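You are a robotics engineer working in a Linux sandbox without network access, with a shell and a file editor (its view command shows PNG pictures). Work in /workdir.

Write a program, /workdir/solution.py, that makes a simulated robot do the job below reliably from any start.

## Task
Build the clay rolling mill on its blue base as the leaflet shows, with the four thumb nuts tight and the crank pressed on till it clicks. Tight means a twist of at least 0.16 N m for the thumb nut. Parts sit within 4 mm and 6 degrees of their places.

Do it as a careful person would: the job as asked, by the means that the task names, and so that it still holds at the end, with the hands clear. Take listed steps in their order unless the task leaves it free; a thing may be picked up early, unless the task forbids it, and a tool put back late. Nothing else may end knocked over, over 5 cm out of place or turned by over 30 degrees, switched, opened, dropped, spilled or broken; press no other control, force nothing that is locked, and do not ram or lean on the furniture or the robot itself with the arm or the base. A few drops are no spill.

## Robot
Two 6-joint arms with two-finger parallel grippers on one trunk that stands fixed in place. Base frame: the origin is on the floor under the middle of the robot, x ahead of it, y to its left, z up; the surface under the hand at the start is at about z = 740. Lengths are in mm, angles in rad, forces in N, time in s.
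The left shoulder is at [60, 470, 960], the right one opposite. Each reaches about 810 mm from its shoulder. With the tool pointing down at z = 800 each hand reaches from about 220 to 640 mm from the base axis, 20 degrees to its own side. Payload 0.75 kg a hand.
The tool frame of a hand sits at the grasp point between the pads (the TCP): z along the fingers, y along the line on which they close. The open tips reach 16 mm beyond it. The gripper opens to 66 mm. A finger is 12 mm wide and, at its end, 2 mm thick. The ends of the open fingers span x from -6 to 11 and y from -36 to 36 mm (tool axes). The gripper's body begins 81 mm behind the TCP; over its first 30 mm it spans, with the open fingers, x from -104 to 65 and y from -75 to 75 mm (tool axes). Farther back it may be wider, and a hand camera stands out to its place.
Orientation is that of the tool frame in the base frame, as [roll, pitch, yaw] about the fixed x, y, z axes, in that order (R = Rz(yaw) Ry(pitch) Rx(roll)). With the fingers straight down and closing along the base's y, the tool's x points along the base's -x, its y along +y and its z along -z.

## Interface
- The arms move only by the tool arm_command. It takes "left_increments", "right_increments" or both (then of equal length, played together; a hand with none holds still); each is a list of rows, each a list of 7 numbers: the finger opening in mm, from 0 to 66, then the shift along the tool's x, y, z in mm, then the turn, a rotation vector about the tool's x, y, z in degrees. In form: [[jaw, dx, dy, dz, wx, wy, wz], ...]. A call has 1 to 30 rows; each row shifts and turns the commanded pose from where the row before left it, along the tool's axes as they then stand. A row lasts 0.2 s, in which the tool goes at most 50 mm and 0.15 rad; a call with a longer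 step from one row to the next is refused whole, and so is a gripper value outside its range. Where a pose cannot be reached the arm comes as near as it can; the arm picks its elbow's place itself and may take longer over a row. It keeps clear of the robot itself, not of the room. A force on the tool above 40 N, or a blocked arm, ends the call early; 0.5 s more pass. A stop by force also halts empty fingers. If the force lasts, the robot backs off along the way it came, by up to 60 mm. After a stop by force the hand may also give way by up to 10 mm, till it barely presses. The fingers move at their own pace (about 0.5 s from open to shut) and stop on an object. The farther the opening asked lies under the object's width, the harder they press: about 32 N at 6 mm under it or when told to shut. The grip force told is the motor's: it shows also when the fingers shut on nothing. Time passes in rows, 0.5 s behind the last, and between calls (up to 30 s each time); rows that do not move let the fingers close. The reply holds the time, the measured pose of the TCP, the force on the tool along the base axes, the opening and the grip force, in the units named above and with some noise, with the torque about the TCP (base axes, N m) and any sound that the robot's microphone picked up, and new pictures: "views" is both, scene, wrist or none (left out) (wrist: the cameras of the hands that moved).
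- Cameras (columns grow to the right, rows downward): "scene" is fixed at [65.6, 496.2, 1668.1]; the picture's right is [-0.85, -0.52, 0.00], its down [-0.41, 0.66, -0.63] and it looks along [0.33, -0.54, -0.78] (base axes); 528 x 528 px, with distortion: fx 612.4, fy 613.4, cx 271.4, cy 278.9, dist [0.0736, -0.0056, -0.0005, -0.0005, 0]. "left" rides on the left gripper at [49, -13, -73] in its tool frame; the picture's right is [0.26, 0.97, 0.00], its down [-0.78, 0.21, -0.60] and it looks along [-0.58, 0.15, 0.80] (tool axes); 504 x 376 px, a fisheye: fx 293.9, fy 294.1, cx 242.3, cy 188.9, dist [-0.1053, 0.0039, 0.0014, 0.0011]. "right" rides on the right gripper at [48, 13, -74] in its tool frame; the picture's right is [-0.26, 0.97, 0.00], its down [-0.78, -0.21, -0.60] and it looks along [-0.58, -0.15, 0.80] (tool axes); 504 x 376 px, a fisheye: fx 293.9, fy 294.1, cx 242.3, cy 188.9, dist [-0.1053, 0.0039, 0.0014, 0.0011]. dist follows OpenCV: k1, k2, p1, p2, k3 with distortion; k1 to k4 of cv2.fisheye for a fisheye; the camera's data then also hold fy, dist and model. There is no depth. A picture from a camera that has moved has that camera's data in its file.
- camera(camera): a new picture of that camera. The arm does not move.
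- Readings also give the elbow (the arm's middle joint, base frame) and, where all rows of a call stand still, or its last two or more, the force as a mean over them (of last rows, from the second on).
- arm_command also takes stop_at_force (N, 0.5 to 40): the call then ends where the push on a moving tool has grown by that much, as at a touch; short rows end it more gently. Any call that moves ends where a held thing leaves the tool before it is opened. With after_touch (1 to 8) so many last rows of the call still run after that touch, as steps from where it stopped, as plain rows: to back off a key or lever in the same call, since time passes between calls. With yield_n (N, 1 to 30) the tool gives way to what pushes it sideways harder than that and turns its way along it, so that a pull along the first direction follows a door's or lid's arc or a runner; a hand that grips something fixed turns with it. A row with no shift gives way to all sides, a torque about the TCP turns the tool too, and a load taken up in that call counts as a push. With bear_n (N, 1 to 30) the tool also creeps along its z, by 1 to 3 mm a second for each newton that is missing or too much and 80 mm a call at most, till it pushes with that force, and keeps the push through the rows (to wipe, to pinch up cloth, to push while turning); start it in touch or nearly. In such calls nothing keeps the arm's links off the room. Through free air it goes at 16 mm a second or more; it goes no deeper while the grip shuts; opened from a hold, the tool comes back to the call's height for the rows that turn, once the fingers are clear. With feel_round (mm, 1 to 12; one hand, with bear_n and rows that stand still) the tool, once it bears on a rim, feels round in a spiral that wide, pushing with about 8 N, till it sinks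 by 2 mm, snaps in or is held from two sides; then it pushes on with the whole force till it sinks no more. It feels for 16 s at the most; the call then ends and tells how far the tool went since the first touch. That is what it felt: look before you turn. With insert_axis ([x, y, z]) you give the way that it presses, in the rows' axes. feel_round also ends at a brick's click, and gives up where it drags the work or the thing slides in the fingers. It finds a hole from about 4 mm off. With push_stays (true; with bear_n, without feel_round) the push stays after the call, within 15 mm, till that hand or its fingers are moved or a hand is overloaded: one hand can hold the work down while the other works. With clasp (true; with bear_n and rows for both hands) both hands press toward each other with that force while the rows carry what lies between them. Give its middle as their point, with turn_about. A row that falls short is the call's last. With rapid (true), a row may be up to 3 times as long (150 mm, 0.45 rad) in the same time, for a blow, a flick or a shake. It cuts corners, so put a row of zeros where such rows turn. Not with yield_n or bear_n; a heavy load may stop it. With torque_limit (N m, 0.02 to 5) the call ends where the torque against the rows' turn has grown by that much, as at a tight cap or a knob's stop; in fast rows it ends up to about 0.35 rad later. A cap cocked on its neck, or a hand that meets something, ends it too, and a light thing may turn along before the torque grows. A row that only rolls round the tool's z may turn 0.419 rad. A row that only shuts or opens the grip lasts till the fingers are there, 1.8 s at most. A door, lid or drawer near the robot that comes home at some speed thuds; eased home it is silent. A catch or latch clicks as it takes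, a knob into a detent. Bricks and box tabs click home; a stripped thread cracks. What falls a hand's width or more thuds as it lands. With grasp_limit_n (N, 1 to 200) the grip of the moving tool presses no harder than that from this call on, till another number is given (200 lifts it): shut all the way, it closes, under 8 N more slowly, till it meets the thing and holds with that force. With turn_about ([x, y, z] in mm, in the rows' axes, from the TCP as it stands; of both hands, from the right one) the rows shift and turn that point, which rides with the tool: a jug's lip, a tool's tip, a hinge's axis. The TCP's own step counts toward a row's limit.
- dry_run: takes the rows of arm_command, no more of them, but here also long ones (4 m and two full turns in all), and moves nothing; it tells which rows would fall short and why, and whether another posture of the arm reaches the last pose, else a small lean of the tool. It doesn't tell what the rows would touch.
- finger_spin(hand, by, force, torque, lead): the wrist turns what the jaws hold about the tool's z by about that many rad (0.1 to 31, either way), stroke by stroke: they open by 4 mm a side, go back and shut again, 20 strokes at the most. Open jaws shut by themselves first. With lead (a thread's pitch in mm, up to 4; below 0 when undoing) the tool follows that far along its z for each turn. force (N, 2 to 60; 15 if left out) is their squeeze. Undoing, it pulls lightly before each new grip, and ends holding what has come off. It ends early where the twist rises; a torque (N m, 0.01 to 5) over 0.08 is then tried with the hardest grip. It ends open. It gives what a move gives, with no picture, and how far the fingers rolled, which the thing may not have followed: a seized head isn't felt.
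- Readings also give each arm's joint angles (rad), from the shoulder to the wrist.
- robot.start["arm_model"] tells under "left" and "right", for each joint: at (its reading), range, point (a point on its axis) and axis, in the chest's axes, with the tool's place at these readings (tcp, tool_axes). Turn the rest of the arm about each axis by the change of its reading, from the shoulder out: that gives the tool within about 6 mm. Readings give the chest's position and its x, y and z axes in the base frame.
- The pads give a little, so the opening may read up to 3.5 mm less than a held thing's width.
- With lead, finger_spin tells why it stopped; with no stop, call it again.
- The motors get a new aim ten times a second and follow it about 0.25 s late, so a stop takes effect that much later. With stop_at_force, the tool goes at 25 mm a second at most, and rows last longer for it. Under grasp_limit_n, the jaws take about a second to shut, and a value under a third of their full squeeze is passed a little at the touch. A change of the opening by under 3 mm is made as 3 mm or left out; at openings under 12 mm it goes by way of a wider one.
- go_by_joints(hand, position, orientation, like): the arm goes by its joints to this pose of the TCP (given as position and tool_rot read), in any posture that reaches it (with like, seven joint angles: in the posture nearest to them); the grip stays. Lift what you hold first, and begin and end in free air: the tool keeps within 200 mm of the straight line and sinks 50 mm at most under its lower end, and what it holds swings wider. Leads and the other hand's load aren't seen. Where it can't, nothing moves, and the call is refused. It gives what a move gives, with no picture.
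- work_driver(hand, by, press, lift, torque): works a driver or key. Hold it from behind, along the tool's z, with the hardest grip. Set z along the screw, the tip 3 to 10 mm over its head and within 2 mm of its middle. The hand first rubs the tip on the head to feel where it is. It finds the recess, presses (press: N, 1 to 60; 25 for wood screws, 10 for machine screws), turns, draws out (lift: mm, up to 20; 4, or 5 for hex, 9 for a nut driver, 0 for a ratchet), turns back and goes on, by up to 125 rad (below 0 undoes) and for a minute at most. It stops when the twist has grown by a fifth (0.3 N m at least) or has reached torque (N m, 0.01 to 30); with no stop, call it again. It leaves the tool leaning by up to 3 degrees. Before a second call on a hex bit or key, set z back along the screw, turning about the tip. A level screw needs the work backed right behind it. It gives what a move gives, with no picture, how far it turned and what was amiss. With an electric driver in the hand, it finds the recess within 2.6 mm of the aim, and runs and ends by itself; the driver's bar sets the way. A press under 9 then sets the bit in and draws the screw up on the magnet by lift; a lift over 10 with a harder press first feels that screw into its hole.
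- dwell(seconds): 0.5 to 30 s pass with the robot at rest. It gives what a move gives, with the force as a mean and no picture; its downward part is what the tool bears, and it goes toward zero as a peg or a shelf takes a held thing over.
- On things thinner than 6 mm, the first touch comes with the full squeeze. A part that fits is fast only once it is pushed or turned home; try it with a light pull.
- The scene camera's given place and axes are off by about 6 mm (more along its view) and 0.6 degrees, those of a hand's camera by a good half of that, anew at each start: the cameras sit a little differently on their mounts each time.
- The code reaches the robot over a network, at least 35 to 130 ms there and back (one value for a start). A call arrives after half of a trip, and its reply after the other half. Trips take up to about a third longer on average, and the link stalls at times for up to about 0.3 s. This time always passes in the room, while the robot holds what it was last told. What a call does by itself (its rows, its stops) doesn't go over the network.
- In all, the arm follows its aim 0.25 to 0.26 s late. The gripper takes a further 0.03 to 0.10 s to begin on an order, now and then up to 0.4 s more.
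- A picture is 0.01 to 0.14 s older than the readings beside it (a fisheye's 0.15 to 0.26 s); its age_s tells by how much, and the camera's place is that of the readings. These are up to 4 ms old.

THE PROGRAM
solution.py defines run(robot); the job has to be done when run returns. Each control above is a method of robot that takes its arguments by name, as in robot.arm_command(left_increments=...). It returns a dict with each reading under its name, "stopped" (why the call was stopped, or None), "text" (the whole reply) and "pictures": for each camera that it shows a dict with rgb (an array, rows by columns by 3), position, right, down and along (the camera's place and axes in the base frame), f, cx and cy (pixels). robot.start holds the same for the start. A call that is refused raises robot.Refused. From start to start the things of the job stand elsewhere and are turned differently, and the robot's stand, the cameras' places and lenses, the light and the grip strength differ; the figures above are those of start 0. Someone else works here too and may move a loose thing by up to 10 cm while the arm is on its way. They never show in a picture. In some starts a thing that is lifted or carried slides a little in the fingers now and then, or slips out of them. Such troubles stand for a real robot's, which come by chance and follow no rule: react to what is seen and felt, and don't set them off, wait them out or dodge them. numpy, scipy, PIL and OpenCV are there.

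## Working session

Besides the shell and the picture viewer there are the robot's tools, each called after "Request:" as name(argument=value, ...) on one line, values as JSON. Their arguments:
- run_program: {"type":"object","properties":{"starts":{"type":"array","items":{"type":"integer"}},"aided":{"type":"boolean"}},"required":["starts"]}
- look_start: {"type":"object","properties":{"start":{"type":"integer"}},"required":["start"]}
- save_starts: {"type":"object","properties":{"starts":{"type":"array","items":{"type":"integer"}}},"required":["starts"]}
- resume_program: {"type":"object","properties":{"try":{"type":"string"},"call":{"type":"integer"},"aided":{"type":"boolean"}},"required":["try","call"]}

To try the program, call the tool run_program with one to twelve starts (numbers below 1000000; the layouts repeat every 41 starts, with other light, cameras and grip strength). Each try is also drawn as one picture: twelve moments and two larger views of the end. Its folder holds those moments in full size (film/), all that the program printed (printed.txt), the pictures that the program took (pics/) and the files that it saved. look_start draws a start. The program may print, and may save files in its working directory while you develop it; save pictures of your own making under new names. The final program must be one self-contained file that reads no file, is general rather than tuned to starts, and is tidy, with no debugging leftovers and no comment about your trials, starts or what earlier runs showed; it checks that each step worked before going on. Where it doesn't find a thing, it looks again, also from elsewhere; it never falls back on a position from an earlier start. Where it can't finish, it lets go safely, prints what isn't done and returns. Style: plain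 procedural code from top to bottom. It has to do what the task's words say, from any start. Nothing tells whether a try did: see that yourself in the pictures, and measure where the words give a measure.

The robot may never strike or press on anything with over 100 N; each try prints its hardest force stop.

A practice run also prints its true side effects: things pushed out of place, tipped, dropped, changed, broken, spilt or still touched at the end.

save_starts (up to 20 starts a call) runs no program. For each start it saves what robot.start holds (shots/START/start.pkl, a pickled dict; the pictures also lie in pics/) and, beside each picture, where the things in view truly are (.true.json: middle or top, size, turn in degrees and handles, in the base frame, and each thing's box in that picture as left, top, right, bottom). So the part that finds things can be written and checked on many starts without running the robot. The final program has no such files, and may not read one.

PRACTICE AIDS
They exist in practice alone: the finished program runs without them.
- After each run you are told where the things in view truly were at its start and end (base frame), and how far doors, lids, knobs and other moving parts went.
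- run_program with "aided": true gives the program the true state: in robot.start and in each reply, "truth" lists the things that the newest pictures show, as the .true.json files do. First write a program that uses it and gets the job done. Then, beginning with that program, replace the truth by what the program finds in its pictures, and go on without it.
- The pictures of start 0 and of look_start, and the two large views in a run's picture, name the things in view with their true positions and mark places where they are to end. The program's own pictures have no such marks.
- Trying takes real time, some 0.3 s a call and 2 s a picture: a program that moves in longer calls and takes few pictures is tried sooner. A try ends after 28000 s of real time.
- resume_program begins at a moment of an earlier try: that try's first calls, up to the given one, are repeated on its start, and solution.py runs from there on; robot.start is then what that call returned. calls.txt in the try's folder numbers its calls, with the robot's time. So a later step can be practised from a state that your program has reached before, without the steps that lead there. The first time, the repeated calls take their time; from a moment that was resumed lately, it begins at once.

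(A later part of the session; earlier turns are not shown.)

```bash
cd /workdir && cat dev/src/h_hands.py
```

```text
# ---------------------------------------------------------------- looking, taking and setting down

# Where the left hand looks from at first: place, bearing and lean. The right hand does the same, mirrored.
SURVEY = [((300, 70, 965), -15, 0), ((390, 120, 965), -50, 5), ((400, 210, 960), 0, -10), ((270, 220, 945), 10, -10),
          ((260, 420, 945), 0, -10), ((420, 420, 950), 0, -10), ((520, 320, 960), -25, -10), ((450, 150, 965), -100, 10),
          ((330, 120, 930), 40, 10)]
PARKED = ((230, 400, 1000), 0, 0)


def sided(arm, p, yaw, lean):
    return pointing(np.multiply(p, (1, arm.side, 1)), arm.side * yaw, lean)


def swing(job, arm, T):
    """Moves by the joints to a pose high over the table."""
    follow(job, arm, np.linspace(arm.joints, joints_of(arm, T), 8)[1:])


def look(job, arm):
    """Takes a picture with a hand's camera and learns from it. A base that has been missed is sought all around."""
    rest(job, arm, views="wrist")
    view = study(job, arm, job.reply["pictures"][arm.name])
    if job.base.missed > 1:
        guesses = [shift((x, y, 0)) @ upright(job.base) @ spin(Z * a * DEG)
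                   for x, y, a in product(range(-105, 106, 35), range(-105, 106, 35), (0, -16, 16)) if np.hypot(x, y) < 125]
        refit(job, view, arm, job.base, guesses, (12, 12, 0), (0, 0, 6))
    map_table(job, arm, view)
    return view


def park(job, arm):
    if apart(arm.read, sided(arm, *PARKED))[0] > 60:
        travel(job, arm, sided(arm, *PARKED), alone=False)


def travel(job, arm, T, alone=True):
    """Brings the tool to T over the top of everything, with the other hand out of the way."""
    for other in job.arms:
        if alone and other is not arm:
            park(job, other)
    for _ in range(3):
        if follow(job, arm, path_to(job, arm, T), 35 if arm.held is None else 25):
            return
    raise Trouble(f"the {arm.name} arm is held up")


def survey(job):
    """Looks over the whole table with both hands' cameras. Each further survey does so from a little higher up."""
    replies, higher = [], shift(Z * 0.4 * min(job.looks, 100))
    swing(job, job.arms[1], sided(job.arms[1], *PARKED))
    for arm in job.arms:
        for pose in SURVEY:
            swing(job, arm, higher @ sided(arm, *pose))
            rest(job, arm, views="wrist")
            replies.append((arm, job.reply))
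        arm.mount = find_mount(arm, [reply["pictures"][arm.name] for _, reply in replies[-len(SURVEY):]])
        swing(job, arm, sided(arm, *PARKED))
    study_all(job, replies)
    note_reply(job, job.reply)
    if not of_kind(job, BASE):
        raise Trouble("the base is not in sight")
    job.base = of_kind(job, BASE)[0]
    if abs(heading(job.base.pose)) > np.pi / 2:
        put_on_table(job, job.base, job.base.pose @ spin(Z * np.pi), 2, 1)
    rollers = of_kind(job, IDLER)[:1] + of_kind(job, DRIVER)[:1]
    if len(rollers) == 2:
        middle = np.mean([spot(t) for t in rollers], 0)
        add_thing(job, REST, frame(upright(rollers[0])[:3, :3], [*middle[:2], TABLE]), 0, 0)
    find_bounds(job)
    return True


def just_seen(job, thing):
    return known(job, thing) and thing.seen_at == job.looks


def views_of(job, p, heights=(945,)):
    """Poses from which a hand's camera shows a place and what lies around it, the lowest and easiest first."""
    views, cloud = [], obstacles(job)
    for arm, yaw in product(job.arms, range(-180, 180, 60)):
        for z in heights:
            T = within_reach(arm, pointing((*(p[:2] - 25 * turn(Z * yaw * DEG)[:2, 0]), z), yaw, -5))
            T = T if reach(arm, T) < FULL_REACH - 20 else shift(-20 * unit((p - arm.shoulder) * [1, 1, 0])) @ T
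            cost = strain(arm, T) + norm(T[:2, 3] - p[:2]) / 15 + abs(yaw) / 60
            if cost < 20 and T[0, 3] > 200 and clearance(job, T, 66, cloud) > 20:
                views.append((cost + z / 20, arm, T))
                break
    return [view[1:] for view in sorted(views, key=lambda v: v[0])]


def look_from(job, arm, T):
    arm.jaw = 66.0
    travel(job, arm, T)
    return look(job, arm)


def examine(job, kind, p):
    """Looks from three sides, close by, at a place where a thing has turned up, may have fallen or gave trouble."""
    lowest = TABLE + min(2 * kind.radius, 110) + 30
    shots = []
    for arm, T in views_of(job, p, np.arange(lowest, 980, 25))[:3]:
        view = look_from(job, arm, T)
        shots.append((arm, job.reply, view))
    if len(shots) > 1:
        find_fallen(job, kind, p, shots)


def look_for(job, kind, found, widely):
    """Looks around where a thing of this kind was last, then widely over the table, till found() holds."""
    views = views_of(job, job.last_place[kind.name])[:3] if kind.name in job.last_place and not found() else []
    views += [(arm, shift(Z * up) @ sided(arm, p, yaw + aside, lean))
              for up, aside in ((0, 0), (-35, 40)) for arm in job.arms for p, yaw, lean in SURVEY if widely]
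    examined, patches = [], []
    while True:
        for p in [middle_of(t) for t in of_kind(job, kind) if t.doubtful] + ([] if found() else patches):
            if len(examined) < 6 and all(norm(p - q) > 35 for q in examined):
                examined.append(p)
                examine(job, kind, p)
        for thing in of_kind(job, kind):
            thing.doubtful = False
        if found() or not views:
            return found()
        view = look_from(job, *views.pop(0))
        patches = [] if kind is BASE else stray_places(job, view, kind)


def search(job, kind, found):
    if not look_for(job, kind, found, widely=True):
        raise Lost(f"no {kind.name} is in sight")


def find_base(job):
    job.last_place[BASE.name] = spot(job.base)
    search(job, BASE, lambda: job.base.missed < 2)


def need_mill(job):
    """Makes sure that the last picture showed the base, or a part on it, where it is expected, unless they were hidden."""
    mill = [t for t in job.things if job.base is t or job.base is t.carrier]
    if max(t.shown for t in mill) > 0.25 and not any(just_seen(job, t) for t in mill):
        job.base.missed += 2
        raise Trouble("the base is not where it was")


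def on_mill(job, thing):
    return (np.abs(apply(inverse(place_of(job.base)), spot(thing))[:2]) < BASE.solids[0].b[:2]).all()


def take(job, thing, way):
    """Takes a thing from where it lies."""
    arm, planned, name = way.arm, place_of(thing), thing.kind.name
    arm.jaw, thing.doubtful = way.jaw, not on_mill(job, thing)
    for back in (65, 25):
        T = backed(place_of(thing) @ way.tool, back)
        if back > 25:
            travel(job, arm, T)
        else:
            glide(job, arm, T)
        look(job, arm)
        if not just_seen(job, thing) or max(apart(planned, place_of(thing)) / np.array([8, 60])) > 1:
            raise Trouble(f"the {name} is not where it was")
    T = place_of(thing) @ way.tool
    settle(job, arm, backed(T, 25), 1.2, tries=4)
    glide(job, arm, shift(Z) @ T, 8)
    if settle(job, arm, T, 1.0, slack=(0.5, 0.5, 0.6), tries=6) > 4.5:
        glide(job, arm, backed(T, 65))
        raise Trouble(f"the fingers do not get round the {name}")
    off = to_step(inverse(true_pose(arm)) @ T) * [1, 0, 1, 0, 1, 0]
    grip(job, arm, 0)
    if not near_width(arm, way.hold.width):
        grip(job, arm, way.jaw)
        glide(job, arm, backed(T, 65))
        raise Trouble(f"the fingers missed the {name}")
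    thing.lay, thing.doubtful = thing.lay if on_mill(job, thing) else place_of(thing), False
    thing.carrier, thing.pose, arm.held, arm.width = arm, from_step(off) @ way.held, thing, way.hold.width
    loosen_in_hand(job, arm, 1.5, 2, afresh=True)
    glide(job, arm, within_reach(arm, shift(Z * 22) @ T), 8)
    check_hand(job, arm)


def loosen_in_hand(job, arm, mm, degrees, afresh=False):
    """A held thing is centred by the pads, but may slide along them and swivel between them."""
    loosen(job, arm.held, (mm, 0.25 * afresh, mm), (0.6 * afresh, degrees, 0.8 * afresh), afresh, true_pose(arm))


def check_hand(job, arm):
    """Takes a look, and finds anew how the thing sits in the fingers."""
    loosen_in_hand(job, arm, 0.4, 0.7)
    view = look(job, arm)
    slips = [shift((x, 0, z)) @ spin(Y * a * DEG, 12 * Z) for x, z, a in product((0, -6, 6), (0, -6, 6), (0, -12, 12))]
    refit(job, view, arm, arm.held, [S @ arm.held.pose for S in slips], (2.5, 0.2, 2.5), (0.5, 5, 0.5), true_pose(arm))


def let_go(job, arm, opening, back=45):
    """Opens the fingers without a jerk and draws them back."""
    thing, T = arm.held, true_pose(arm)
    grip(job, arm, opening)
    arm.held = None
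    put_on_table(job, thing, T @ thing.pose, 2, 2)
    glide(job, arm, backed(true_pose(arm), back), 10)


def feed(job, arm, T, pace=6.0, extra=0.0, out=Z):
    """Feeds the tool against the direction `out` to T, or `extra` farther if it can. Tells how far it falls short."""
    glide(job, arm, shift(-out * extra) @ T, pace, free=False)
    for _ in range(2):
        short = out @ (true_pose(arm) - T)[:3, 3]
        if short > 1:
            nudge(job, arm, correction(arm, shift(out * max(0, short - 5)) @ T, np.zeros(3), (0.5, 0.5, 0.5))[0])
    return out @ (true_pose(arm) - T)[:3, 3]


def set_down(job, arm, goal):
    """Stands the held thing on the table. Any place but the one it came from has to be still free."""
    thing, anew = arm.held, goal is not arm.held.lay
    goals = [(T, extra + abs(a) / 4) for a in (0, 12, -12)
             for T, extra in alike_goals(thing.kind, spin(Z * a * DEG, goal[:3, 3]) @ goal)]
    way = way_to_put(job, arm, goals, inverse(thing.pose), arm.width + 6, obstacles(job), grace=2.5)
    goal = way.goal if way.cost < np.inf else goal
    travel(job, arm, within_reach(arm, shift(Z * 20) @ goal @ inverse(thing.pose)))
    check_hand(job, arm)
    if anew and distance(thing.kind.solids, apply(inverse(goal), obstacles(job))).min() < 2:
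        raise Trouble(f"there is no room for the {thing.kind.name}")
    T = goal @ inverse(thing.pose)
    settle(job, arm, shift(Z * 12) @ T, 2, tries=3)
    if feed(job, arm, T, extra=1.5) > 6 and anew:
        raise Trouble(f"the {thing.kind.name} does not come down on the table")
    let_go(job, arm, arm.width + 10)
    put_on_table(job, thing, frame(goal[:3, :3], [*spot(thing)[:2], goal[2, 3]]), 2, 3)
    look(job, arm)


def move_part(job, way):
    way.thing.moves += 1
    take(job, way.thing, way.take)
    set_down(job, way.take.arm, way.goal)


def empty_hands(job):
    """Puts back whatever a hand still holds."""
    for arm in job.arms:
        if arm.held is not None:
            set_down(job, arm, arm.held.lay)
```

```bash
cd /workdir && cat dev/src/a_geom.py dev/src/b_kin.py dev/src/c_move.py dev/src/d_kit.py
```

```text
"""Builds the clay rolling mill from its kit, in the order of the leaflet."""
from itertools import product
from types import SimpleNamespace as Record

import cv2
import numpy as np
from scipy.spatial.transform import Rotation

TABLE = 740.0
DEG = np.pi / 180
X, Y, Z = np.eye(3)
DOWN = np.diag([-1.0, 1.0, -1.0])


class Trouble(Exception):
    """A step did not work."""


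class Lost(Trouble):
    """A thing is nowhere to be seen, so that it is of no use to try again."""


# ---------------------------------------------------------------- geometry

def norm(v):
    return float(np.linalg.norm(v))


def unit(v):
    return np.asarray(v, float) / (norm(v) + 1e-12)


def turn(v):
    return cv2.Rodrigues(np.array(v, float))[0]


def turn_vector(R):
    return cv2.Rodrigues(np.array(R, float))[0].ravel()


def frame(R=np.eye(3), p=(0, 0, 0)):
    T = np.eye(4)
    T[:3, :3], T[:3, 3] = R, p
    return T


def shift(p):
    return frame(p=p)


def spin(v, about=(0, 0, 0)):
    R = turn(v)
    return frame(R, about - R @ about)


def inverse(T):
    return frame(T[:3, :3].T, -T[:3, :3].T @ T[:3, 3])


def apply(T, P):
    return np.asarray(P, float) @ T[:3, :3].T + T[:3, 3]


def from_step(v):
    return frame(turn(v[3:]), v[:3])


def to_step(T):
    """Shift and turn vector of a frame; exact also for very small turns."""
    R = T[:3, :3]
    w = np.array([R[2, 1] - R[1, 2], R[0, 2] - R[2, 0], R[1, 0] - R[0, 1]]) / 2
    return np.r_[T[:3, 3], w if np.trace(R) > 2.9999 else turn_vector(R)]


def apart(A, B):
    """Distance in mm and angle in degrees between two frames."""
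    step = to_step(inverse(A) @ B)
    return norm(step[:3]), norm(step[3:]) / DEG


def between(A, B, share):
    return A @ from_step(share * to_step(inverse(A) @ B))


def heading(T):
    return np.arctan2(T[1, 0], T[0, 0])


def pointing(p, yaw=0.0, lean=0.0, roll=0.0):
    """Tool frame at p whose fingers lean from straight down toward the bearing yaw."""
    return frame(turn(Z * yaw * DEG) @ turn(-Y * lean * DEG) @ DOWN @ turn(Z * roll * DEG), p)


# ---------------------------------------------------------------- arm kinematics

JOINT_LOW = np.array([-2.9, -1.55, 0.12, -3.03, 0.08, -3.03])
JOINT_HIGH = np.array([2.9, 1.412, 2.8, 3.03, 2.18, 3.03])
# Spread of an arm's own errors: joint zeros, sag under weight, stand, tool, link lengths, and a passing rest.
ARM_SPREAD = np.r_[np.array([1.5, 1.4, 1.5, 3.5, 1.8, 2.8, 0.5, 0.7, 2, 2]) * DEG, [4] * 3, [0.7 * DEG] * 2,
                   [2.5] * 3, [0.7 * DEG] * 2, [2] * 2, [0.5] * 3, [0.15 * DEG] * 3]


def make_arm(start, name):
    model = start["arm_model"][name]
    shoulder, elbow, wrist = (np.array(model["point"][j]) for j in (1, 3, 5))
    arm = Record(name=name, kind=None, grey=np.full(3, 130.0), knows_grey=False, knows_base=False, slopes=None,
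                 side=1 if name == "left" else -1, jaw=66.0, held=None, way=np.zeros(6), lead=np.zeros(6),
                 shoulder=shoulder + start["chest position"], errors=np.zeros(len(ARM_SPREAD)),
                 links=np.array([norm(elbow - shoulder), norm(wrist - elbow), norm(model["tcp"] - wrist)]))
    take_readings(arm, start)
    arm.command = arm.sent = arm.faded_at = arm.read
    return arm


def take_readings(arm, reply):
    roll, pitch, yaw = reply[arm.name + "_tool_rot"]
    arm.read = frame(turn(Z * yaw) @ turn(Y * pitch) @ turn(X * roll), reply[arm.name + "_position"])
    arm.joints = joints_of(arm, arm.read)
    arm.gap = reply[arm.name + "_finger_gap"]


def reach(arm, T):
    """Distance from the shoulder to the wrist."""
    return norm(T[:3, 3] - arm.links[2] * T[:3, 2] - arm.shoulder)


def joints_of(arm, T):
    upper, lower, hand = arm.links
    w = T[:3, 3] - hand * T[:3, 2] - arm.shoulder
    bend = np.arccos(np.clip((w @ w - upper ** 2 - lower ** 2) / (2 * upper * lower), -1, 1))
    tilt = np.arctan2(np.hypot(w[0], w[1]), w[2]) - np.arctan2(lower * np.sin(bend), upper + lower * np.cos(bend))
    waist = np.arctan2(w[1], w[0])
    R = (turn(Z * waist) @ turn(Y * (tilt + bend))).T @ T[:3, :3]
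    return np.array([waist, tilt, bend, np.arctan2(R[1, 2], R[0, 2]), np.arccos(np.clip(R[2, 2], -1, 1)),
                     np.arctan2(R[2, 1], -R[2, 0])])


def chain(q, links):
    """Joint axes, points on them, and the tool frame, all from the shoulder."""
    R, p, axes, points = np.eye(3), np.zeros(3), [], []
    for axis, angle, length in zip((Z, Y, Y, Z, Y, Z), q, (0, links[0], links[1], 0, 0, links[2])):
        axes.append(R @ axis)
        points.append(p)
        R = R @ turn(axis * angle)
        p = p + R[:, 2] * length
    return np.array(axes), np.array(points), frame(R, p)


def pose_of(arm, q):
    """The tool's pose as the motors reckon it."""
    return shift(arm.shoulder) @ chain(q, arm.links)[2]


def true_pose(arm, q=None, errors=None):
    """The tool's pose with the errors that the pictures have shown so far."""
    q = arm.joints if q is None else q
    e = arm.errors if errors is None else errors
    axes, points, T = chain(q, arm.links)
    masses = np.array([points[2] / 2, (points[2] + points[4]) / 2, T[:3, 3] - 110 * T[:3, 2]])
    angles = q + e[:6]
    for k, (j, first) in enumerate(((1, 0), (2, 1), (3, 2), (4, 2))):
        lever = np.array([0.008, 0.007, 0.009])[first:] @ (masses[first:] - points[j])
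        angles[j] += e[6 + k] * (lever[0] * axes[j, 1] - lever[1] * axes[j, 0])
    T = chain(angles, arm.links + np.r_[e[20:22], 0])[2]
    return frame(turn([e[13], e[14], 0]), arm.shoulder + e[10:13]) @ T @ from_step(np.r_[e[15:20], 0] + e[22:])


def joints_for(arm, T):
    """The joint readings at which the tool truly stands at T."""
    goal = T
    for _ in range(5):
        q = joints_of(arm, goal)
        goal = pose_of(arm, q) @ inverse(true_pose(arm, q)) @ T
    return joints_of(arm, goal)


# ---------------------------------------------------------------- moving the soft arms

# Friction lets a joint trail its aim by PLAY; weight pulls it off by about DROOP.
PLAY = np.array([0.14, 1.3, 0.3, 0.22, 0.25, 0.22]) * DEG
DROOP = np.array([0, -0.55, 0.2, 0, -0.15, 0]) * DEG
STIFFNESS = np.array([2850, 4100, 5000, 1260, 3300, 200]) / DEG  # N mm per rad


def rows_for(arm, aims):
    rows = []
    for q in aims:
        T = pose_of(arm, np.clip(q, JOINT_LOW, JOINT_HIGH))
        step = to_step(inverse(arm.command) @ T)
        pieces = int(max(norm(step[:3]) / 48, norm(step[3:]) / 0.145)) + 1
        for k in range(pieces):
            part = between(arm.command, T, 1 / (pieces - k))
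            step = to_step(inverse(arm.command) @ part)
            rows.append([float(v) for v in np.r_[arm.jaw, step[:3], step[3:] / DEG]])
            arm.command = part
    return rows


def note_reply(job, reply):
    for arm in job.arms:
        take_readings(arm, reply)
    job.reply = reply
    job.clicked |= any(sound in str(reply.get("heard")) for sound in ("snap", "click"))


def near_width(arm, width):
    return -4.5 < arm.gap - width < 2.5


def send(job, moves, **options):
    """Sends rows for one arm or both. Tells whether they ran to their end."""
    try:
        note_reply(job, job.robot.arm_command(**{arm.name + "_increments": rows for arm, rows in moves}, **options))
    except job.robot.Refused as refusal:
        for arm, _ in moves:
            arm.command = arm.sent
        raise Trouble(f"a move was refused: {refusal}")
    for arm, _ in moves:
        if job.reply["stopped"] or arm.name + " hand out of reach" in job.reply["text"]:
            arm.command = arm.read
        arm.sent = arm.command
        if arm.held is not None and arm.jaw == 0 and arm.gap < arm.width - 4.5:
            thing, job.fallen = arm.held, arm.held.kind
            forget(job, thing)
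            arm.held = None
            raise Trouble(f"the {thing.kind.name} slipped out of the fingers")
    return not job.reply["stopped"] and "out of reach" not in job.reply["text"]


def play(job, moves, **options):
    """Plays joint aims for one arm or both. Tells whether they ran to their end."""
    moves = [(arm, rows_for(arm, aims)) for arm, aims in moves]
    count = max(len(rows) for _, rows in moves)
    for arm, rows in moves:
        rows += [[arm.jaw, 0, 0, 0, 0, 0, 0]] * (count - len(rows))
    return all(send(job, [(arm, rows[k:k + 30]) for arm, rows in moves], **options) for k in range(0, count, 30))


def aims_along(arm, path):
    """Aims that lead each joint by its friction, so that the arm itself keeps to the path."""
    aims, last = [], arm.joints
    for q in path:
        arm.way = np.where(np.abs(q - last) > 0.02 * DEG, np.sign(q - last), arm.way)
        aims.append(q + DROOP + arm.lead + PLAY * arm.way)
        last = q
    return aims


def paced(arm, path, pace):
    """Takes points from a joint path, pace mm apart, with a soft start and end."""
    path = np.array([arm.joints, *path])
    poses = [pose_of(arm, q) for q in path]
    steps = [apart(a, b) for a, b in zip(poses, poses[1:])]
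    way = np.r_[0, np.cumsum([max(mm / pace, degrees / min(7.5, pace / 3), 1e-6) for mm, degrees in steps])]
    count = int(way[-1]) + (3 if way[-1] > 1.5 else 1)
    speed = np.minimum(np.minimum(np.arange(count), np.arange(count)[::-1]) * 0.35 + 0.35, 1)
    marks = np.cumsum(speed) / speed.sum() * way[-1]
    return np.array([np.interp(marks, way, path[:, j]) for j in range(6)]).T


def joints_along(arm, poses):
    """Joint readings for these poses. A wrist joint that would pass its end stays there."""
    return list(np.clip(np.unwrap([joints_for(arm, T) for T in poses], axis=0), JOINT_LOW, JOINT_HIGH))


def straight(arm, A, B):
    count = int(max(apart(A, B)[0] / 12, apart(A, B)[1] / 4)) + 1
    return joints_along(arm, [between(A, B, k / count) for k in range(count + 1)])[1:]


def follow(job, arm, path, pace=35.0, free=True, **options):
    """Moves along a joint path. In free air, what the joints fall short by is added to their later aims."""
    ended = play(job, [(arm, aims_along(arm, paced(arm, path, pace)))], **options)
    if ended and free:
        arm.lead = np.clip(arm.lead + 0.6 * np.clip(path[-1] - arm.joints, -0.8 * DEG, 0.8 * DEG), -DEG, DEG)
    return ended


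def glide(job, arm, T, pace=15.0, **options):
    """Moves the tool on a straight line to its true pose T."""
    return follow(job, arm, straight(arm, true_pose(arm), T), pace, **options)


def rest(job, arm, **options):
    return play(job, [(arm, [joints_of(arm, arm.command)])], **options)


def grip(job, arm, opening, **options):
    arm.jaw = float(np.clip(opening, 0, 66))
    rest(job, arm, **options)


def roll(job, arm, to, step=0.4, **options):
    """Turns the last joint alone, to this angle. Tells whether it got there."""
    angle = to - joints_of(arm, arm.command)[5]
    count = int(abs(angle) / step) + 1
    arm.command = arm.command @ spin(Z * angle)
    return send(job, [(arm, [[arm.jaw, 0, 0, 0, 0, 0, float(angle / count / DEG)]] * count)], **options)


def correction(arm, T, point, slack):
    """The joint step that best brings the tool to T, judged at a point of the tool."""
    now = true_pose(arm)
    axes, points, _ = chain(arm.joints, arm.links)
    at = apply(now, point)
    J = np.c_[np.cross(axes, at - arm.shoulder - points), axes].T
    miss = np.r_[apply(T, point) - at, turn_vector(T[:3, :3] @ now[:3, :3].T)]
    weight = 1 / np.r_[slack, [0.5 * DEG] * 3]
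    A = J * weight[:, None]
    ease = np.array([2, 0.2, 0.4, 0.15, 0.15, 0.5]) * DEG
    return np.linalg.solve(A.T @ A + np.diag(ease ** -2), A.T @ (weight * miss)), miss


def nudge(job, arm, step, stuck=0):
    """Moves the joints by a small step. One that turns round, or that is stuck, has its friction to overcome first."""
    step = step * min(1, 6 * DEG / (np.abs(step).max() + 1e-9))
    active = np.abs(step) > np.array([0.03, 0.12, 0.07, 0.12, 0.12, 0.15]) * DEG
    way = np.where(active, np.sign(step), arm.way)
    friction = PLAY * np.where(way != arm.way, [1, 1.7, 1, 1, 1, 1], stuck * np.array([0, 0.2, 0, 0, 0, 0]))
    arm.way = way
    return play(job, [(arm, [joints_of(arm, arm.command) + active * (0.9 * step + way * friction)])])


def settle(job, arm, T, within=0.6, point=(0, 0, 0), slack=(0.4, 0.4, 1.0), tries=8):
    """Corrects the aim from the readings till the tool stands at T in free air. Tells by how much it is still off."""
    stuck = 0
    for left in range(tries, -1, -1):
        step, miss = correction(arm, T, point, slack)
        near = norm(miss[:3] / slack) * min(slack) < within and norm(miss[3:]) < (0.5 + 0.5 * within) * DEG
        before = arm.joints
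        if near or left == 0 or not nudge(job, arm, step, stuck):
            return norm(miss[:3])
        stuck = np.sign(step) * (arm.joints - before) < 0.1 * DEG


def push(job, arm, T, point, force):
    """Aims beyond T, for each joint by as much as it gives way when that point of the tool bears this force."""
    q = joints_for(arm, T)
    axes, points, tool = chain(q, arm.links)
    give = np.cross(axes, apply(tool, point) - points) @ force / STIFFNESS
    arm.way = np.sign(give)
    return play(job, [(arm, [q + DROOP + arm.lead + give + PLAY * arm.way * [1, 0, 0, 1, 1, 1]] * 2)])

# ---------------------------------------------------------------- the kit's shapes

def box(x, y, z, colour=None):
    low, high = np.array([x, y, z], float).T
    return Record(form="box", a=low, b=high, colour=colour)


def rod(a, b, r, colour=None):
    return Record(form="rod", a=np.array(a, float), b=np.array(b, float), r=r, colour=colour)


def across(n):
    u = unit(np.cross(n, X if abs(n[0]) < 0.8 else Y))
    return u, np.cross(n, u)


def line(a, b, gap=3.0):
    """Points on an edge, each with the edge's direction."""
    a, b = np.array(a, float), np.array(b, float)
    count = max(2, round(norm(b - a) / gap))
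    return np.c_[a + (np.arange(count)[:, None] + 0.5) / count * (b - a), np.tile(unit(b - a), (count, 1))]


def ring(centre, n, r, gap=3.0):
    u, v = across(n)
    angle = np.linspace(0, 2 * np.pi, max(12, int(6.3 * r / gap)), endpoint=False)[:, None]
    return np.c_[centre + r * (np.cos(angle) * u + np.sin(angle) * v), np.cos(angle) * v - np.sin(angle) * u]


def edges_of(solid):
    if solid.form == "rod":
        return np.vstack([ring(end, unit(solid.b - solid.a), solid.r) for end in (solid.a, solid.b)])
    corners = [np.where(high, solid.b, solid.a) for high in product((0, 1), repeat=3)]
    return np.vstack([line(corners[k], corners[k | bit]) for k in range(8) for bit in (1, 2, 4) if not k & bit])


def skin_of(solid, gap=5.0):
    """Points on the faces of a solid."""
    if solid.form == "rod":
        n = unit(solid.b - solid.a)
        rings = [ring(c, n, solid.r, gap) for c in line(solid.a, solid.b, gap)[:, :3]]
        rings += [ring(c, n, 0.7 * solid.r, gap) for c in (solid.a, solid.b)]
        return np.vstack(rings)[:, :3]
    marks = [line(X * a, X * b, gap)[:, 0] for a, b in zip(solid.a, solid.b)]
    return np.array([p for k in range(3) for p in product(*marks[:k], (solid.a[k], solid.b[k]), *marks[k + 1:])])


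def distance(solids, P):
    """Distance of each point from the nearest of the solids; below zero inside."""
    nearest = np.full(len(P), 1e3)
    for s in solids:
        if s.form == "box":
            out = np.maximum(s.a - P, P - s.b)
        else:
            n, Q = unit(s.b - s.a), P - (s.a + s.b) / 2
            out = np.c_[np.abs(Q @ n) - norm(s.b - s.a) / 2, np.linalg.norm(Q - np.outer(Q @ n, n), axis=1) - s.r]
        nearest = np.minimum(nearest, np.linalg.norm(np.maximum(out, 0), axis=1) + np.minimum(out.max(1), 0))
    return nearest


def make_kind(name, count, solids, marks=(), lies=0.0, period=np.pi):
    """marks: edges of holes; lies: height of its origin when at rest; period: turn after which it looks alike."""
    kind = Record(name=name, count=count, solids=solids, lies=lies, period=period, twin=None)
    kind.rims = [edges_of(s)[:, :3] for s in solids]
    kind.edges = np.vstack([edges_of(s) for s in solids] + list(marks))
    skins = [skin_of(s) for s in solids]
    kind.skin = np.vstack(skins)
    kind.paint = np.concatenate([[s.colour or ""] * len(p) for s, p in zip(solids, skins)])
    kind.cloud = np.vstack(kind.rims + skins)
    kind.middle = (kind.cloud.min(0) + kind.cloud.max(0)) / 2
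    kind.radius = np.linalg.norm(kind.cloud - kind.middle, axis=1).max()
    kind.colour = solids[0].colour
    return kind


PLATE, STUD_TOP, STUD_X, STUD_Y, POCKET_X = 16.0, 126.0, 27.0, 66.2, 45.0
PAIR = (-1, 1)


def make_block(name, height, colour, groove=None):
    """groove: the height of the groove for a roller's journal, if only the top or the bottom has one."""
    holes = [ring(np.array([s * STUD_X, 0, height]), Z, 4.8, 2) for s in PAIR]
    kind = make_kind(name, 2, [box((-39, 39), (-10, 10), (0.9, height), colour)], holes)
    if groove is not None:
        inward = np.sign(height / 2 - groove)
        strips = [([(y, groove) for y in (-4, 0, 4)], -inward * Z)]
        strips += [([(s * 10, groove + inward * z) for z in (1.5, 2.2, 3)], s * Y) for s in PAIR]
        kind.strips = [(np.array([(x, y, z) for y, z in rows for x in range(-8, 9)]), n) for rows, n in strips]
        kind.twin = spin(X * np.pi, Z * height / 2)
    return kind


def make_roller(name, journal, colour):
    solids = [rod((0, -54.5, 0), (0, 54.5, 0), 16, colour), rod((0, 0.6 - journal, 0), (0, 77.4, 0), 4.9)]
    return make_kind(name, 1, solids, lies=22.0, period=np.pi if journal == 78 else 2 * np.pi)


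POCKET = [(-10.6, -30.7), (10.6, -30.7), (10.6, 30.7), (-10.6, 30.7)]
BASE = make_kind("base", 1, [box((-75, 75), (-90, 90), (3, PLATE), "blue")] + [
    rod((s * STUD_X, t * STUD_Y, PLATE), (s * STUD_X, t * STUD_Y, STUD_TOP - 3), 3.8) for s in PAIR for t in PAIR], [
    line((s * POCKET_X + a[0], a[1], PLATE), (s * POCKET_X + b[0], b[1], PLATE))
    for s in PAIR for a, b in zip(POCKET, POCKET[1:] + POCKET)])
BEARING = make_block("bearing block", 30, "black", groove=30)
SPACER = make_block("spacer", 37, "red")
CAP = make_block("cap", 30, "yellow", groove=0)
IDLER = make_roller("idle roller", 78, "white")
DRIVER = make_roller("drive roller", 98, "green")
DRIVER.twin = spin(Z * np.pi)
LONG_END = Record(edges=np.zeros((0, 6)), solids=[rod(Y * -83, Y * -96, 4.8)])
BOARD = make_kind("feed board", 2, [
    box((-26, 26), (-52, 52), (49, 54), "wood"), box((-9.5, 9.5), (-29.5, 29.5), (0, 49), "wood"),
    box((-26, 26), (-52, -44.3), (54, 70), "wood"), box((-26, 26), (44.3, 52), (54, 70), "wood")])
NUT = make_kind("thumb nut", 4, [rod(Z * 6.5, Z * 17.8, 12.5, "yellow"), rod(Z * 0.9, Z * 6.5, 8.3, "yellow")],
                [ring(Z * 17.8, Z, 4, 2)], period=0.1)
CRANK = make_kind("crank", 1, [
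    rod((45.5, -24.5, 0), (45.5, -52.5, 0), 10.2, "orange"), rod((0, -0.4, 0), (0, -16, 0), 10.8, "black"),
    box((-9.5, 55), (-23.6, -16.3), (-9.3, 9.3), "black")], [ring(np.zeros(3), Y, 5.5, 2)], lies=11.0, period=2 * np.pi)
KINDS = [BASE, BOARD, DRIVER, IDLER, SPACER, CAP, CRANK, BEARING, NUT]
# The wooden rest is placed from the rollers that lie on it.
REST = make_kind("roller rest", 1, [box((-57, 57), (-36, 36), (0, 6), "wood"),
                                    *(box((-55, 55), y, (6, 12), "wood") for y in ((-36, -25), (25, 36)))])

# One finger, from its pad outward, as two convex pieces.
FINGER = [np.array([(9.5, -0.5, 17.5), (-2, -0.5, 17.5), (9.5, 2.5, 17.5), (-28, 6, -56), (-28, 24, -56),
                    (19, 0, -38), (20.5, 26, -38)]),
          np.array([(x, y, z) for y in (3.5, 25.5) for x, z in (
              (19, -36), (24.5, -39.5), (27, -46), (26.5, -53), (23, -75), (-28, -75), (-28, -55))])]
```

```bash
cd /workdir && sed -n 1,330p dev/src/e_see.py
```

```text
# ---------------------------------------------------------------- pictures

def project(lens, P):
    r = np.hypot(P[:, 0], P[:, 1]) + 1e-9
    angle = np.minimum(np.arctan2(r, P[:, 2]), 1.35)
    bent = angle * np.polyval([*lens["dist"][::-1], 1], angle ** 2) / r
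    return np.c_[lens["cx"] + lens["f"] * bent * P[:, 0], lens["cy"] + lens["fy"] * bent * P[:, 1]]


def ray(lens, uv):
    v = (uv - np.array([lens["cx"], lens["cy"]])) / [lens["f"], lens["fy"]]
    angles = np.linspace(0, 1.35, 200)
    angle = np.interp(norm(v), angles * np.polyval([*lens["dist"][::-1], 1], angles ** 2), angles)
    return np.r_[np.sin(angle) * unit(v), np.cos(angle)]


def pixels(image, uv):
    """Values at these pixels; zero outside the picture."""
    u, v = np.round(uv).astype(int).T
    inside = (u >= 0) & (v >= 0) & (u < image.shape[1]) & (v < image.shape[0])
    return np.where(inside, image[v * inside, u * inside], np.zeros(1, image.dtype))


def fill(image, uv):
    cv2.fillConvexPoly(image, cv2.convexHull(np.round(uv * 4).astype(np.int32)), 1, shift=2)


def grow(mask, by):
    return cv2.dilate(mask.astype(np.uint8), np.ones((2 * by + 1, 2 * by + 1), np.uint8)) > 0


def open_view(picture):
    smooth = cv2.GaussianBlur(picture["rgb"].astype(np.float32), (0, 0), 0.7)
    red, green, blue = np.moveaxis(16 * np.sqrt(smooth + 8), 2, 0)
    v, u = np.mgrid[:smooth.shape[0], :smooth.shape[1]]
    free = (u > 2) & (v > 2) & (u < u.max() - 2) & (v < v.max() - 2)
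    free &= np.hypot(u - picture["cx"], v - picture["cy"]) < 262
    tones = np.dstack([(red + green + blue) / 3, 1.3 * (red - green), 1.1 * (blue - (red + green) / 2)])
    return Record(lens=picture, smooth=smooth, tones=tones, free=free)


def hide_fingers(view, arm):
    mask = np.zeros(view.free.shape, np.uint8)
    for side, piece in product(PAIR, FINGER):
        corners = apply(inverse(arm.mount), (piece + Y * arm.gap / 2) * [1, side, 1])
        for k in range(len(corners)):
            for other in corners[:k]:
                fill(mask, project(view.lens, np.vstack([np.linspace(corners[k], other, 4), corners.mean(0)])))
    view.free &= ~grow(mask, 2)


def sort_colours(view, arm):
    """Masks of the kit's colours, judged against the grey of the table."""
    image = cv2.GaussianBlur(view.smooth, (0, 0), 0.7) + 4
    sample = image[view.free][::5]
    tint = np.log(sample / sample[:, 1:2]) - np.log(arm.grey / arm.grey[1])
    table = sample[(np.abs(tint).max(1) < (0.06 if arm.knows_grey else 0.2)) & (sample[:, 1] > 55)]
    if len(table) > 600:
        arm.grey, arm.knows_grey = np.median(table, 0), True
    red, light, blue = np.moveaxis(np.log(image / arm.grey), 2, 0)
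    red, blue = red - light, blue - light
    view.tints = np.dstack([red, blue, light])
    hue, strength = np.arctan2(blue, red) / DEG, np.hypot(red, blue)

    def tinted(low, high, least):
        return (hue > low) & (hue < high) & (strength > least)

    view.colours = {
        "blue": tinted(108, 160, 0.1), "green": tinted(-160, -115, 0.15), "red": tinted(-22, 12, 0.35),
        "orange": tinted(-46, -24, 0.3) | tinted(-65, -24, 0.66), "yellow": tinted(-110, -67, 0.25),
        "wood": tinted(-67, -47, 0.22) & (strength < 0.66), "black": (strength < 0.16) & (light < -0.45),
        "white": (strength < 0.15) & (light > 0.2), "grey": (strength < 0.08) & (light > -0.6) & (light < 0.25)}
    view.shades = {**view.colours, "white": (strength < 0.22) & (light > -0.35), "black": (strength < 0.2) & (light < -0.2)}


def hidden(solids, eye, P):
    """Which of the points lie behind or in one of the solids."""
    d = P - eye
    d[np.abs(d) < 1e-9] = 1e-9
    result = np.zeros(len(P), bool)
    for s in solids:
        if s.form == "box":
            t0, t1 = (s.a + 0.15 - eye) / d, (s.b - 0.15 - eye) / d
            enter, leave = np.minimum(t0, t1).max(1), np.maximum(t0, t1).min(1)
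        else:
            n = unit(s.b - s.a)
            along, speed = (eye - s.a) @ n, d @ n + 1e-9
            off, drift = eye - s.a - along * n, d - speed[:, None] * n
            a, b = (drift ** 2).sum(1) + 1e-9, drift @ off
            root = np.sqrt(np.maximum(b * b - a * (off @ off - (s.r - 0.15) ** 2), 0))
            t0, t1 = (0.15 - along) / speed, (norm(s.b - s.a) - 0.15 - along) / speed
            enter = np.maximum((-b - root) / a, np.minimum(t0, t1))
            leave = np.minimum((-b + root) / a, np.maximum(t0, t1))
        result |= (enter < leave) & (enter < 1) & (leave > 0)
    return result


def in_sight(view, kind, C, P, others):
    """Which points of a thing at C, in the camera's frame, the picture can show."""
    Q = apply(C, P)
    seen = (Q[:, 2] > 10) & pixels(view.free, project(view.lens, Q))
    seen[seen] = ~hidden(kind.solids, inverse(C)[:3, 3], P[seen])
    for other, back in others:
        seen[seen] = ~hidden(other.solids, back[:3, 3], apply(back, Q[seen]))
    return seen


def outline(kind, eye):
    edges = [kind.edges]
    for s in kind.solids:
        if s.form == "rod":
            n = unit(s.b - s.a)
            out = eye - s.a - n * (n @ (eye - s.a))
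            sine = s.r / norm(out)
            for side in PAIR if sine < 0.95 else ():
                flank = s.r * (unit(out) * sine + side * np.cross(n, unit(out)) * np.sqrt(1 - sine ** 2))
                edges.append(line(s.a + flank, s.b + flank))
    return np.vstack(edges)


def silhouette(view, kind, C, colour=None):
    mask = np.zeros(view.free.shape, np.uint8)
    for solid, rim in zip(kind.solids, kind.rims):
        Q = apply(C, rim)
        if colour in (None, solid.colour) and (Q[:, 2] > 5).any():
            fill(mask, project(view.lens, Q[Q[:, 2] > 5]))
    return mask > 0


def edge_points(view, C, edges):
    """Pixels of edge points, the normals there, and how a step of the thing shifts them along these."""
    P = edges[:, :3]
    uv = project(view.lens, apply(C, P))
    slopes = np.stack([(project(view.lens, apply(C, P + 0.01 * axis)) - uv) / 0.01 for axis in (X, Y, Z)], 2)
    along = np.einsum("nij,nj->ni", slopes, edges[:, 3:])
    normal = along[:, ::-1] * [1, -1] / (np.linalg.norm(along, axis=1)[:, None] + 1e-9)
    J = np.einsum("ni,nij->nj", normal, slopes)
    return uv, normal, np.c_[J, np.cross(P, J)]


def find_edges(view, uv, normal, span):
    """How far along its normal each point's edge lies, and how clear it is."""
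    gap = 0.5 if span < 8 else 1.0
    steps = np.arange(-span - 2 * gap, span + 2.01 * gap, gap)
    profile = 0
    for aside in (-1.5, 0, 1.5):
        at = (uv + aside * normal[:, ::-1] * [1, -1])[:, None] + steps[:, None] * normal[:, None]
        profile = profile + cv2.remap(view.tones, at.astype(np.float32), None, cv2.INTER_LINEAR,
                                      borderMode=cv2.BORDER_REPLICATE) / 3
    slope = np.linalg.norm(profile[:, 2:] - profile[:, :-2], axis=2) / (2 * gap)
    before, here, after, steps = slope[:, :-2], slope[:, 1:-1], slope[:, 2:], steps[2:-2]
    score = np.sqrt(here) * (here >= before) * (here >= after) * np.exp(-0.5 * (steps / (0.8 * span)) ** 2)
    best = np.arange(len(uv)), score.argmax(1)
    a, b, c = before[best], here[best], after[best]
    offset = steps[best[1]] + gap * np.clip(0.5 * (a - c) / np.minimum(a - 2 * b + c, -1e-6), -0.5, 0.5)
    return offset, np.clip((b - 1.2) / 4, 0, 1) * (score[best] > 0)


def find_mount(arm, pictures):
    """The hand camera's true place on the gripper, from the edges of the open fingers in the mean of its pictures."""
    picture = {**pictures[-1], "rgb": np.mean([p["rgb"] for p in pictures], 0)}
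    given = frame(np.array([picture["right"], picture["down"], picture["along"]]).T, picture["position"])
    given = from_step(to_step(inverse(arm.read) @ given))
    finger = np.vstack([line((-4.18, 0.9, 8), (-23.84, 6.36, -46), 2.5), line((7.9, 0.08, 16.9), (2.6, 0.08, 16.9), 0.9),
                        line((10, 5.06, 10), (16.02, 18.03, -20), 1.7)]) + np.r_[Y * arm.gap / 2, 0, 0, 0]
    edges = np.vstack([finger, finger * [1, -1, 1, 1, -1, 1]])
    view, firmness, best = open_view(picture), np.diag(np.r_[[3.0] * 3, [0.004] * 3] ** -2), (-1, None)
    for guess in product(range(-6, 7, 4), range(-6, 7, 4), range(-15, 16, 5)):
        step = np.r_[given[:3, :3] @ guess, 0, 0, 0]
        for span in (16, 14, 10, 8, 6, 4, 3, 2, 2):
            uv, normal, J = edge_points(view, inverse(given) @ from_step(step), edges)
            offset, weight = find_edges(view, uv, normal, span)
            weight *= pixels(view.free, uv) / (1 + (4 * offset / span) ** 2)
            step += np.linalg.solve(J.T @ (weight[:, None] * J) + firmness, J.T @ (weight * offset) - firmness @ step)
        if weight.sum() > best[0]:
            best = weight.sum(), step
    return inverse(from_step(best[1])) @ given


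# ---------------------------------------------------------------- where things are
#
# One Kalman filter holds the errors of both arms and the poses of all things. A thing's pose is
# kept relative to what carries it: the table, an arm or the base.

ARM_STATE = len(ARM_SPREAD)
GRID = np.array(list(product(np.arange(150, 800, 10), np.arange(-600, 610, 10), [TABLE])))


def slot(job, item):
    if item.kind is None:
        first = ARM_STATE * (item is job.arms[1])
        return slice(first, first + ARM_STATE)
    first = 2 * ARM_STATE + 6 * [t is item for t in job.things].index(True)
    return slice(first, first + 6)


def place_of(item):
    if item is None:
        return np.eye(4)
    return true_pose(item) if item.kind is None else place_of(item.carrier) @ item.pose


def spot(item):
    return place_of(item)[:3, 3]


def middle_of(thing):
    return apply(place_of(thing), thing.kind.middle)


def loosen(job, thing, mm, degrees, afresh=False, axes=None):
    """Widens what is known of a thing's pose, by these spreads along and about the room's axes or the given ones."""
    own, T = slot(job, thing), place_of(thing)
    if afresh:
        job.doubt[own], job.doubt[:, own] = 0, 0
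    axes = adjoint(inverse(T) @ (shift(T[:3, 3]) if axes is None else axes))
    axes = axes * np.r_[np.ones(3) * mm, np.ones(3) * degrees * DEG]
    job.doubt[own, own] += axes @ axes.T


def put_on_table(job, thing, T, mm, degrees):
    thing.carrier, thing.pose = None, T
    give = 1.5 if thing.kind in (IDLER, DRIVER, CRANK) else 0.15 if T[2, 2] > 0.99 else 0.7
    loosen(job, thing, (mm, mm, give), (give, give, degrees), afresh=True)


def add_thing(job, kind, T, mm, degrees):
    strayed = job.base is not None
    thing = Record(kind=kind, seen=0, missed=0, seen_at=-1, shown=0.0, votes=0.0, moves=0, lay=T, number=job.count,
                   strayed=strayed, doubtful=strayed)
    job.count += 1
    job.things.append(thing)
    job.doubt = np.pad(job.doubt, (0, 6))
    put_on_table(job, thing, T, mm, degrees)
    return thing


def forget(job, thing):
    if thing.seen:
        job.last_place[thing.kind.name] = spot(thing)
    own = slot(job, thing)
    job.doubt = np.delete(np.delete(job.doubt, own, 0), own, 1)
    job.things = [t for t in job.things if t is not thing]


def adjoint(T):
    R = T[:3, :3]
    return np.block([[R, np.cross(T[:3, 3], R.T).T], [np.zeros((3, 3)), R]])


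def turn_round(job, thing, twin):
    """Takes a thing to lie the other way round, which is known as well as the first."""
    own, A = slot(job, thing), adjoint(inverse(twin))
    thing.pose, job.doubt[own] = thing.pose @ twin, A @ job.doubt[own]
    job.doubt[:, own] = job.doubt[:, own] @ A.T


def sensitivity(job, item):
    """How the filter's state moves an arm's tool or a thing, in its own axes."""
    A = np.zeros((6, len(job.doubt)))
    if item.kind is None:
        if item.slopes is None:
            back = inverse(true_pose(item))
            item.slopes = np.array([to_step(back @ true_pose(item, None, item.errors + 1e-5 * e)) / 1e-5
                                    for e in np.eye(ARM_STATE)]).T
        A[:, slot(job, item)] = item.slopes
        return A
    A[:, slot(job, item)] = np.eye(6)
    return A if item.carrier is None else A + adjoint(inverse(item.pose)) @ sensitivity(job, item.carrier)


def expect(job, arm, thing):
    """A thing's pose in the camera, its sensitivity and its covariance."""
    T = inverse(true_pose(arm)) @ place_of(thing)
    A = sensitivity(job, thing) - adjoint(inverse(T)) @ sensitivity(job, arm)
    floor = np.diag(np.r_[[0.25] * 3, [0.25 / thing.kind.radius] * 3] ** 2)
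    return inverse(arm.mount) @ T, A, A @ job.doubt @ A.T + floor


def best_shift(view, shape, colour, span):
    """The shift in the picture that lays a shape best over a colour's mask, and how well it lies there."""
    x, y, w, h = cv2.boundingRect(shape.astype(np.uint8))
    if w == 0:
        return np.zeros(2), -1.0
    pad = span + 4
    window = np.pad(colour, pad)[y:y + h + 2 * pad, x:x + w + 2 * pad] - 0.4
    window *= np.pad(view.free, pad)[y:y + h + 2 * pad, x:x + w + 2 * pad]
    shape = np.pad(shape[y:y + h, x:x + w], 4)
    stencil = (1.5 * shape - 0.5 * grow(shape, 4)) / shape.sum()
    score = cv2.matchTemplate(window.astype(np.float32), stencil.astype(np.float32), cv2.TM_CCORR)
    _, best, _, at = cv2.minMaxLoc(score - 0.03 * ((np.indices(score.shape) / span - 1) ** 2).sum(0))
    return np.array(at, float) - span, best


def colour_share(view, kind, C, others, shape, masks):
    """The share of a thing's visible faces that has its colour."""
    thin = len(kind.skin) // 1000 * 2 + 1
    P, paint = kind.skin[::thin], kind.paint[::thin]
    uv = project(view.lens, apply(C, P))
    seen = in_sight(view, kind, C, P, others) & (paint != "") & pixels(~grow(~shape, 1), uv)
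    hits = sum(pixels(masks[c], uv[seen & (paint == c)]).sum() for c in set(paint[seen]))
    return hits / max(1, seen.sum())


def fit(job, view, arm, thing):
    """Fits a thing's edges to the picture, starting from where it is expected."""
    kind = thing.kind
    C0, A, S = expect(job, arm, thing)
    middle, camera, others = apply(C0, kind.middle), inverse(true_pose(arm) @ arm.mount), []
    for other in job.things:
        C = camera @ place_of(other)
        centre = apply(C, other.kind.middle)
        wide = sum(np.arcsin(min(1, k.radius / norm(c))) for k, c in ((kind, middle), (other.kind, centre)))
        if other is not thing and unit(centre) @ unit(middle) > np.cos(wide):
            others.append((other.kind, inverse(C)))
    step, C, edges = np.zeros(6), C0, None
    for lap in range(20):
        if lap % 3 == 0:
            edges = outline(kind, inverse(C)[:3, 3])
            edges = edges[in_sight(view, kind, C, edges[:, :3], others)]
            if len(edges) < 14:
                return None
        uv, normal, J = edge_points(view, C, edges)
        if lap == 0:
            unsure = np.percentile(np.sqrt(np.einsum("ni,ij,nj->n", J, S, J)), 85)
            span = np.clip(2 * unsure + 1.5, 2, 14)
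        if lap == 0 and unsure > 3 and thing.carrier is None:
            shape = silhouette(view, kind, C, kind.colour)
            offset = normal @ best_shift(view, shape, view.colours[kind.colour], int(min(3 * unsure, 45)))[0]
```

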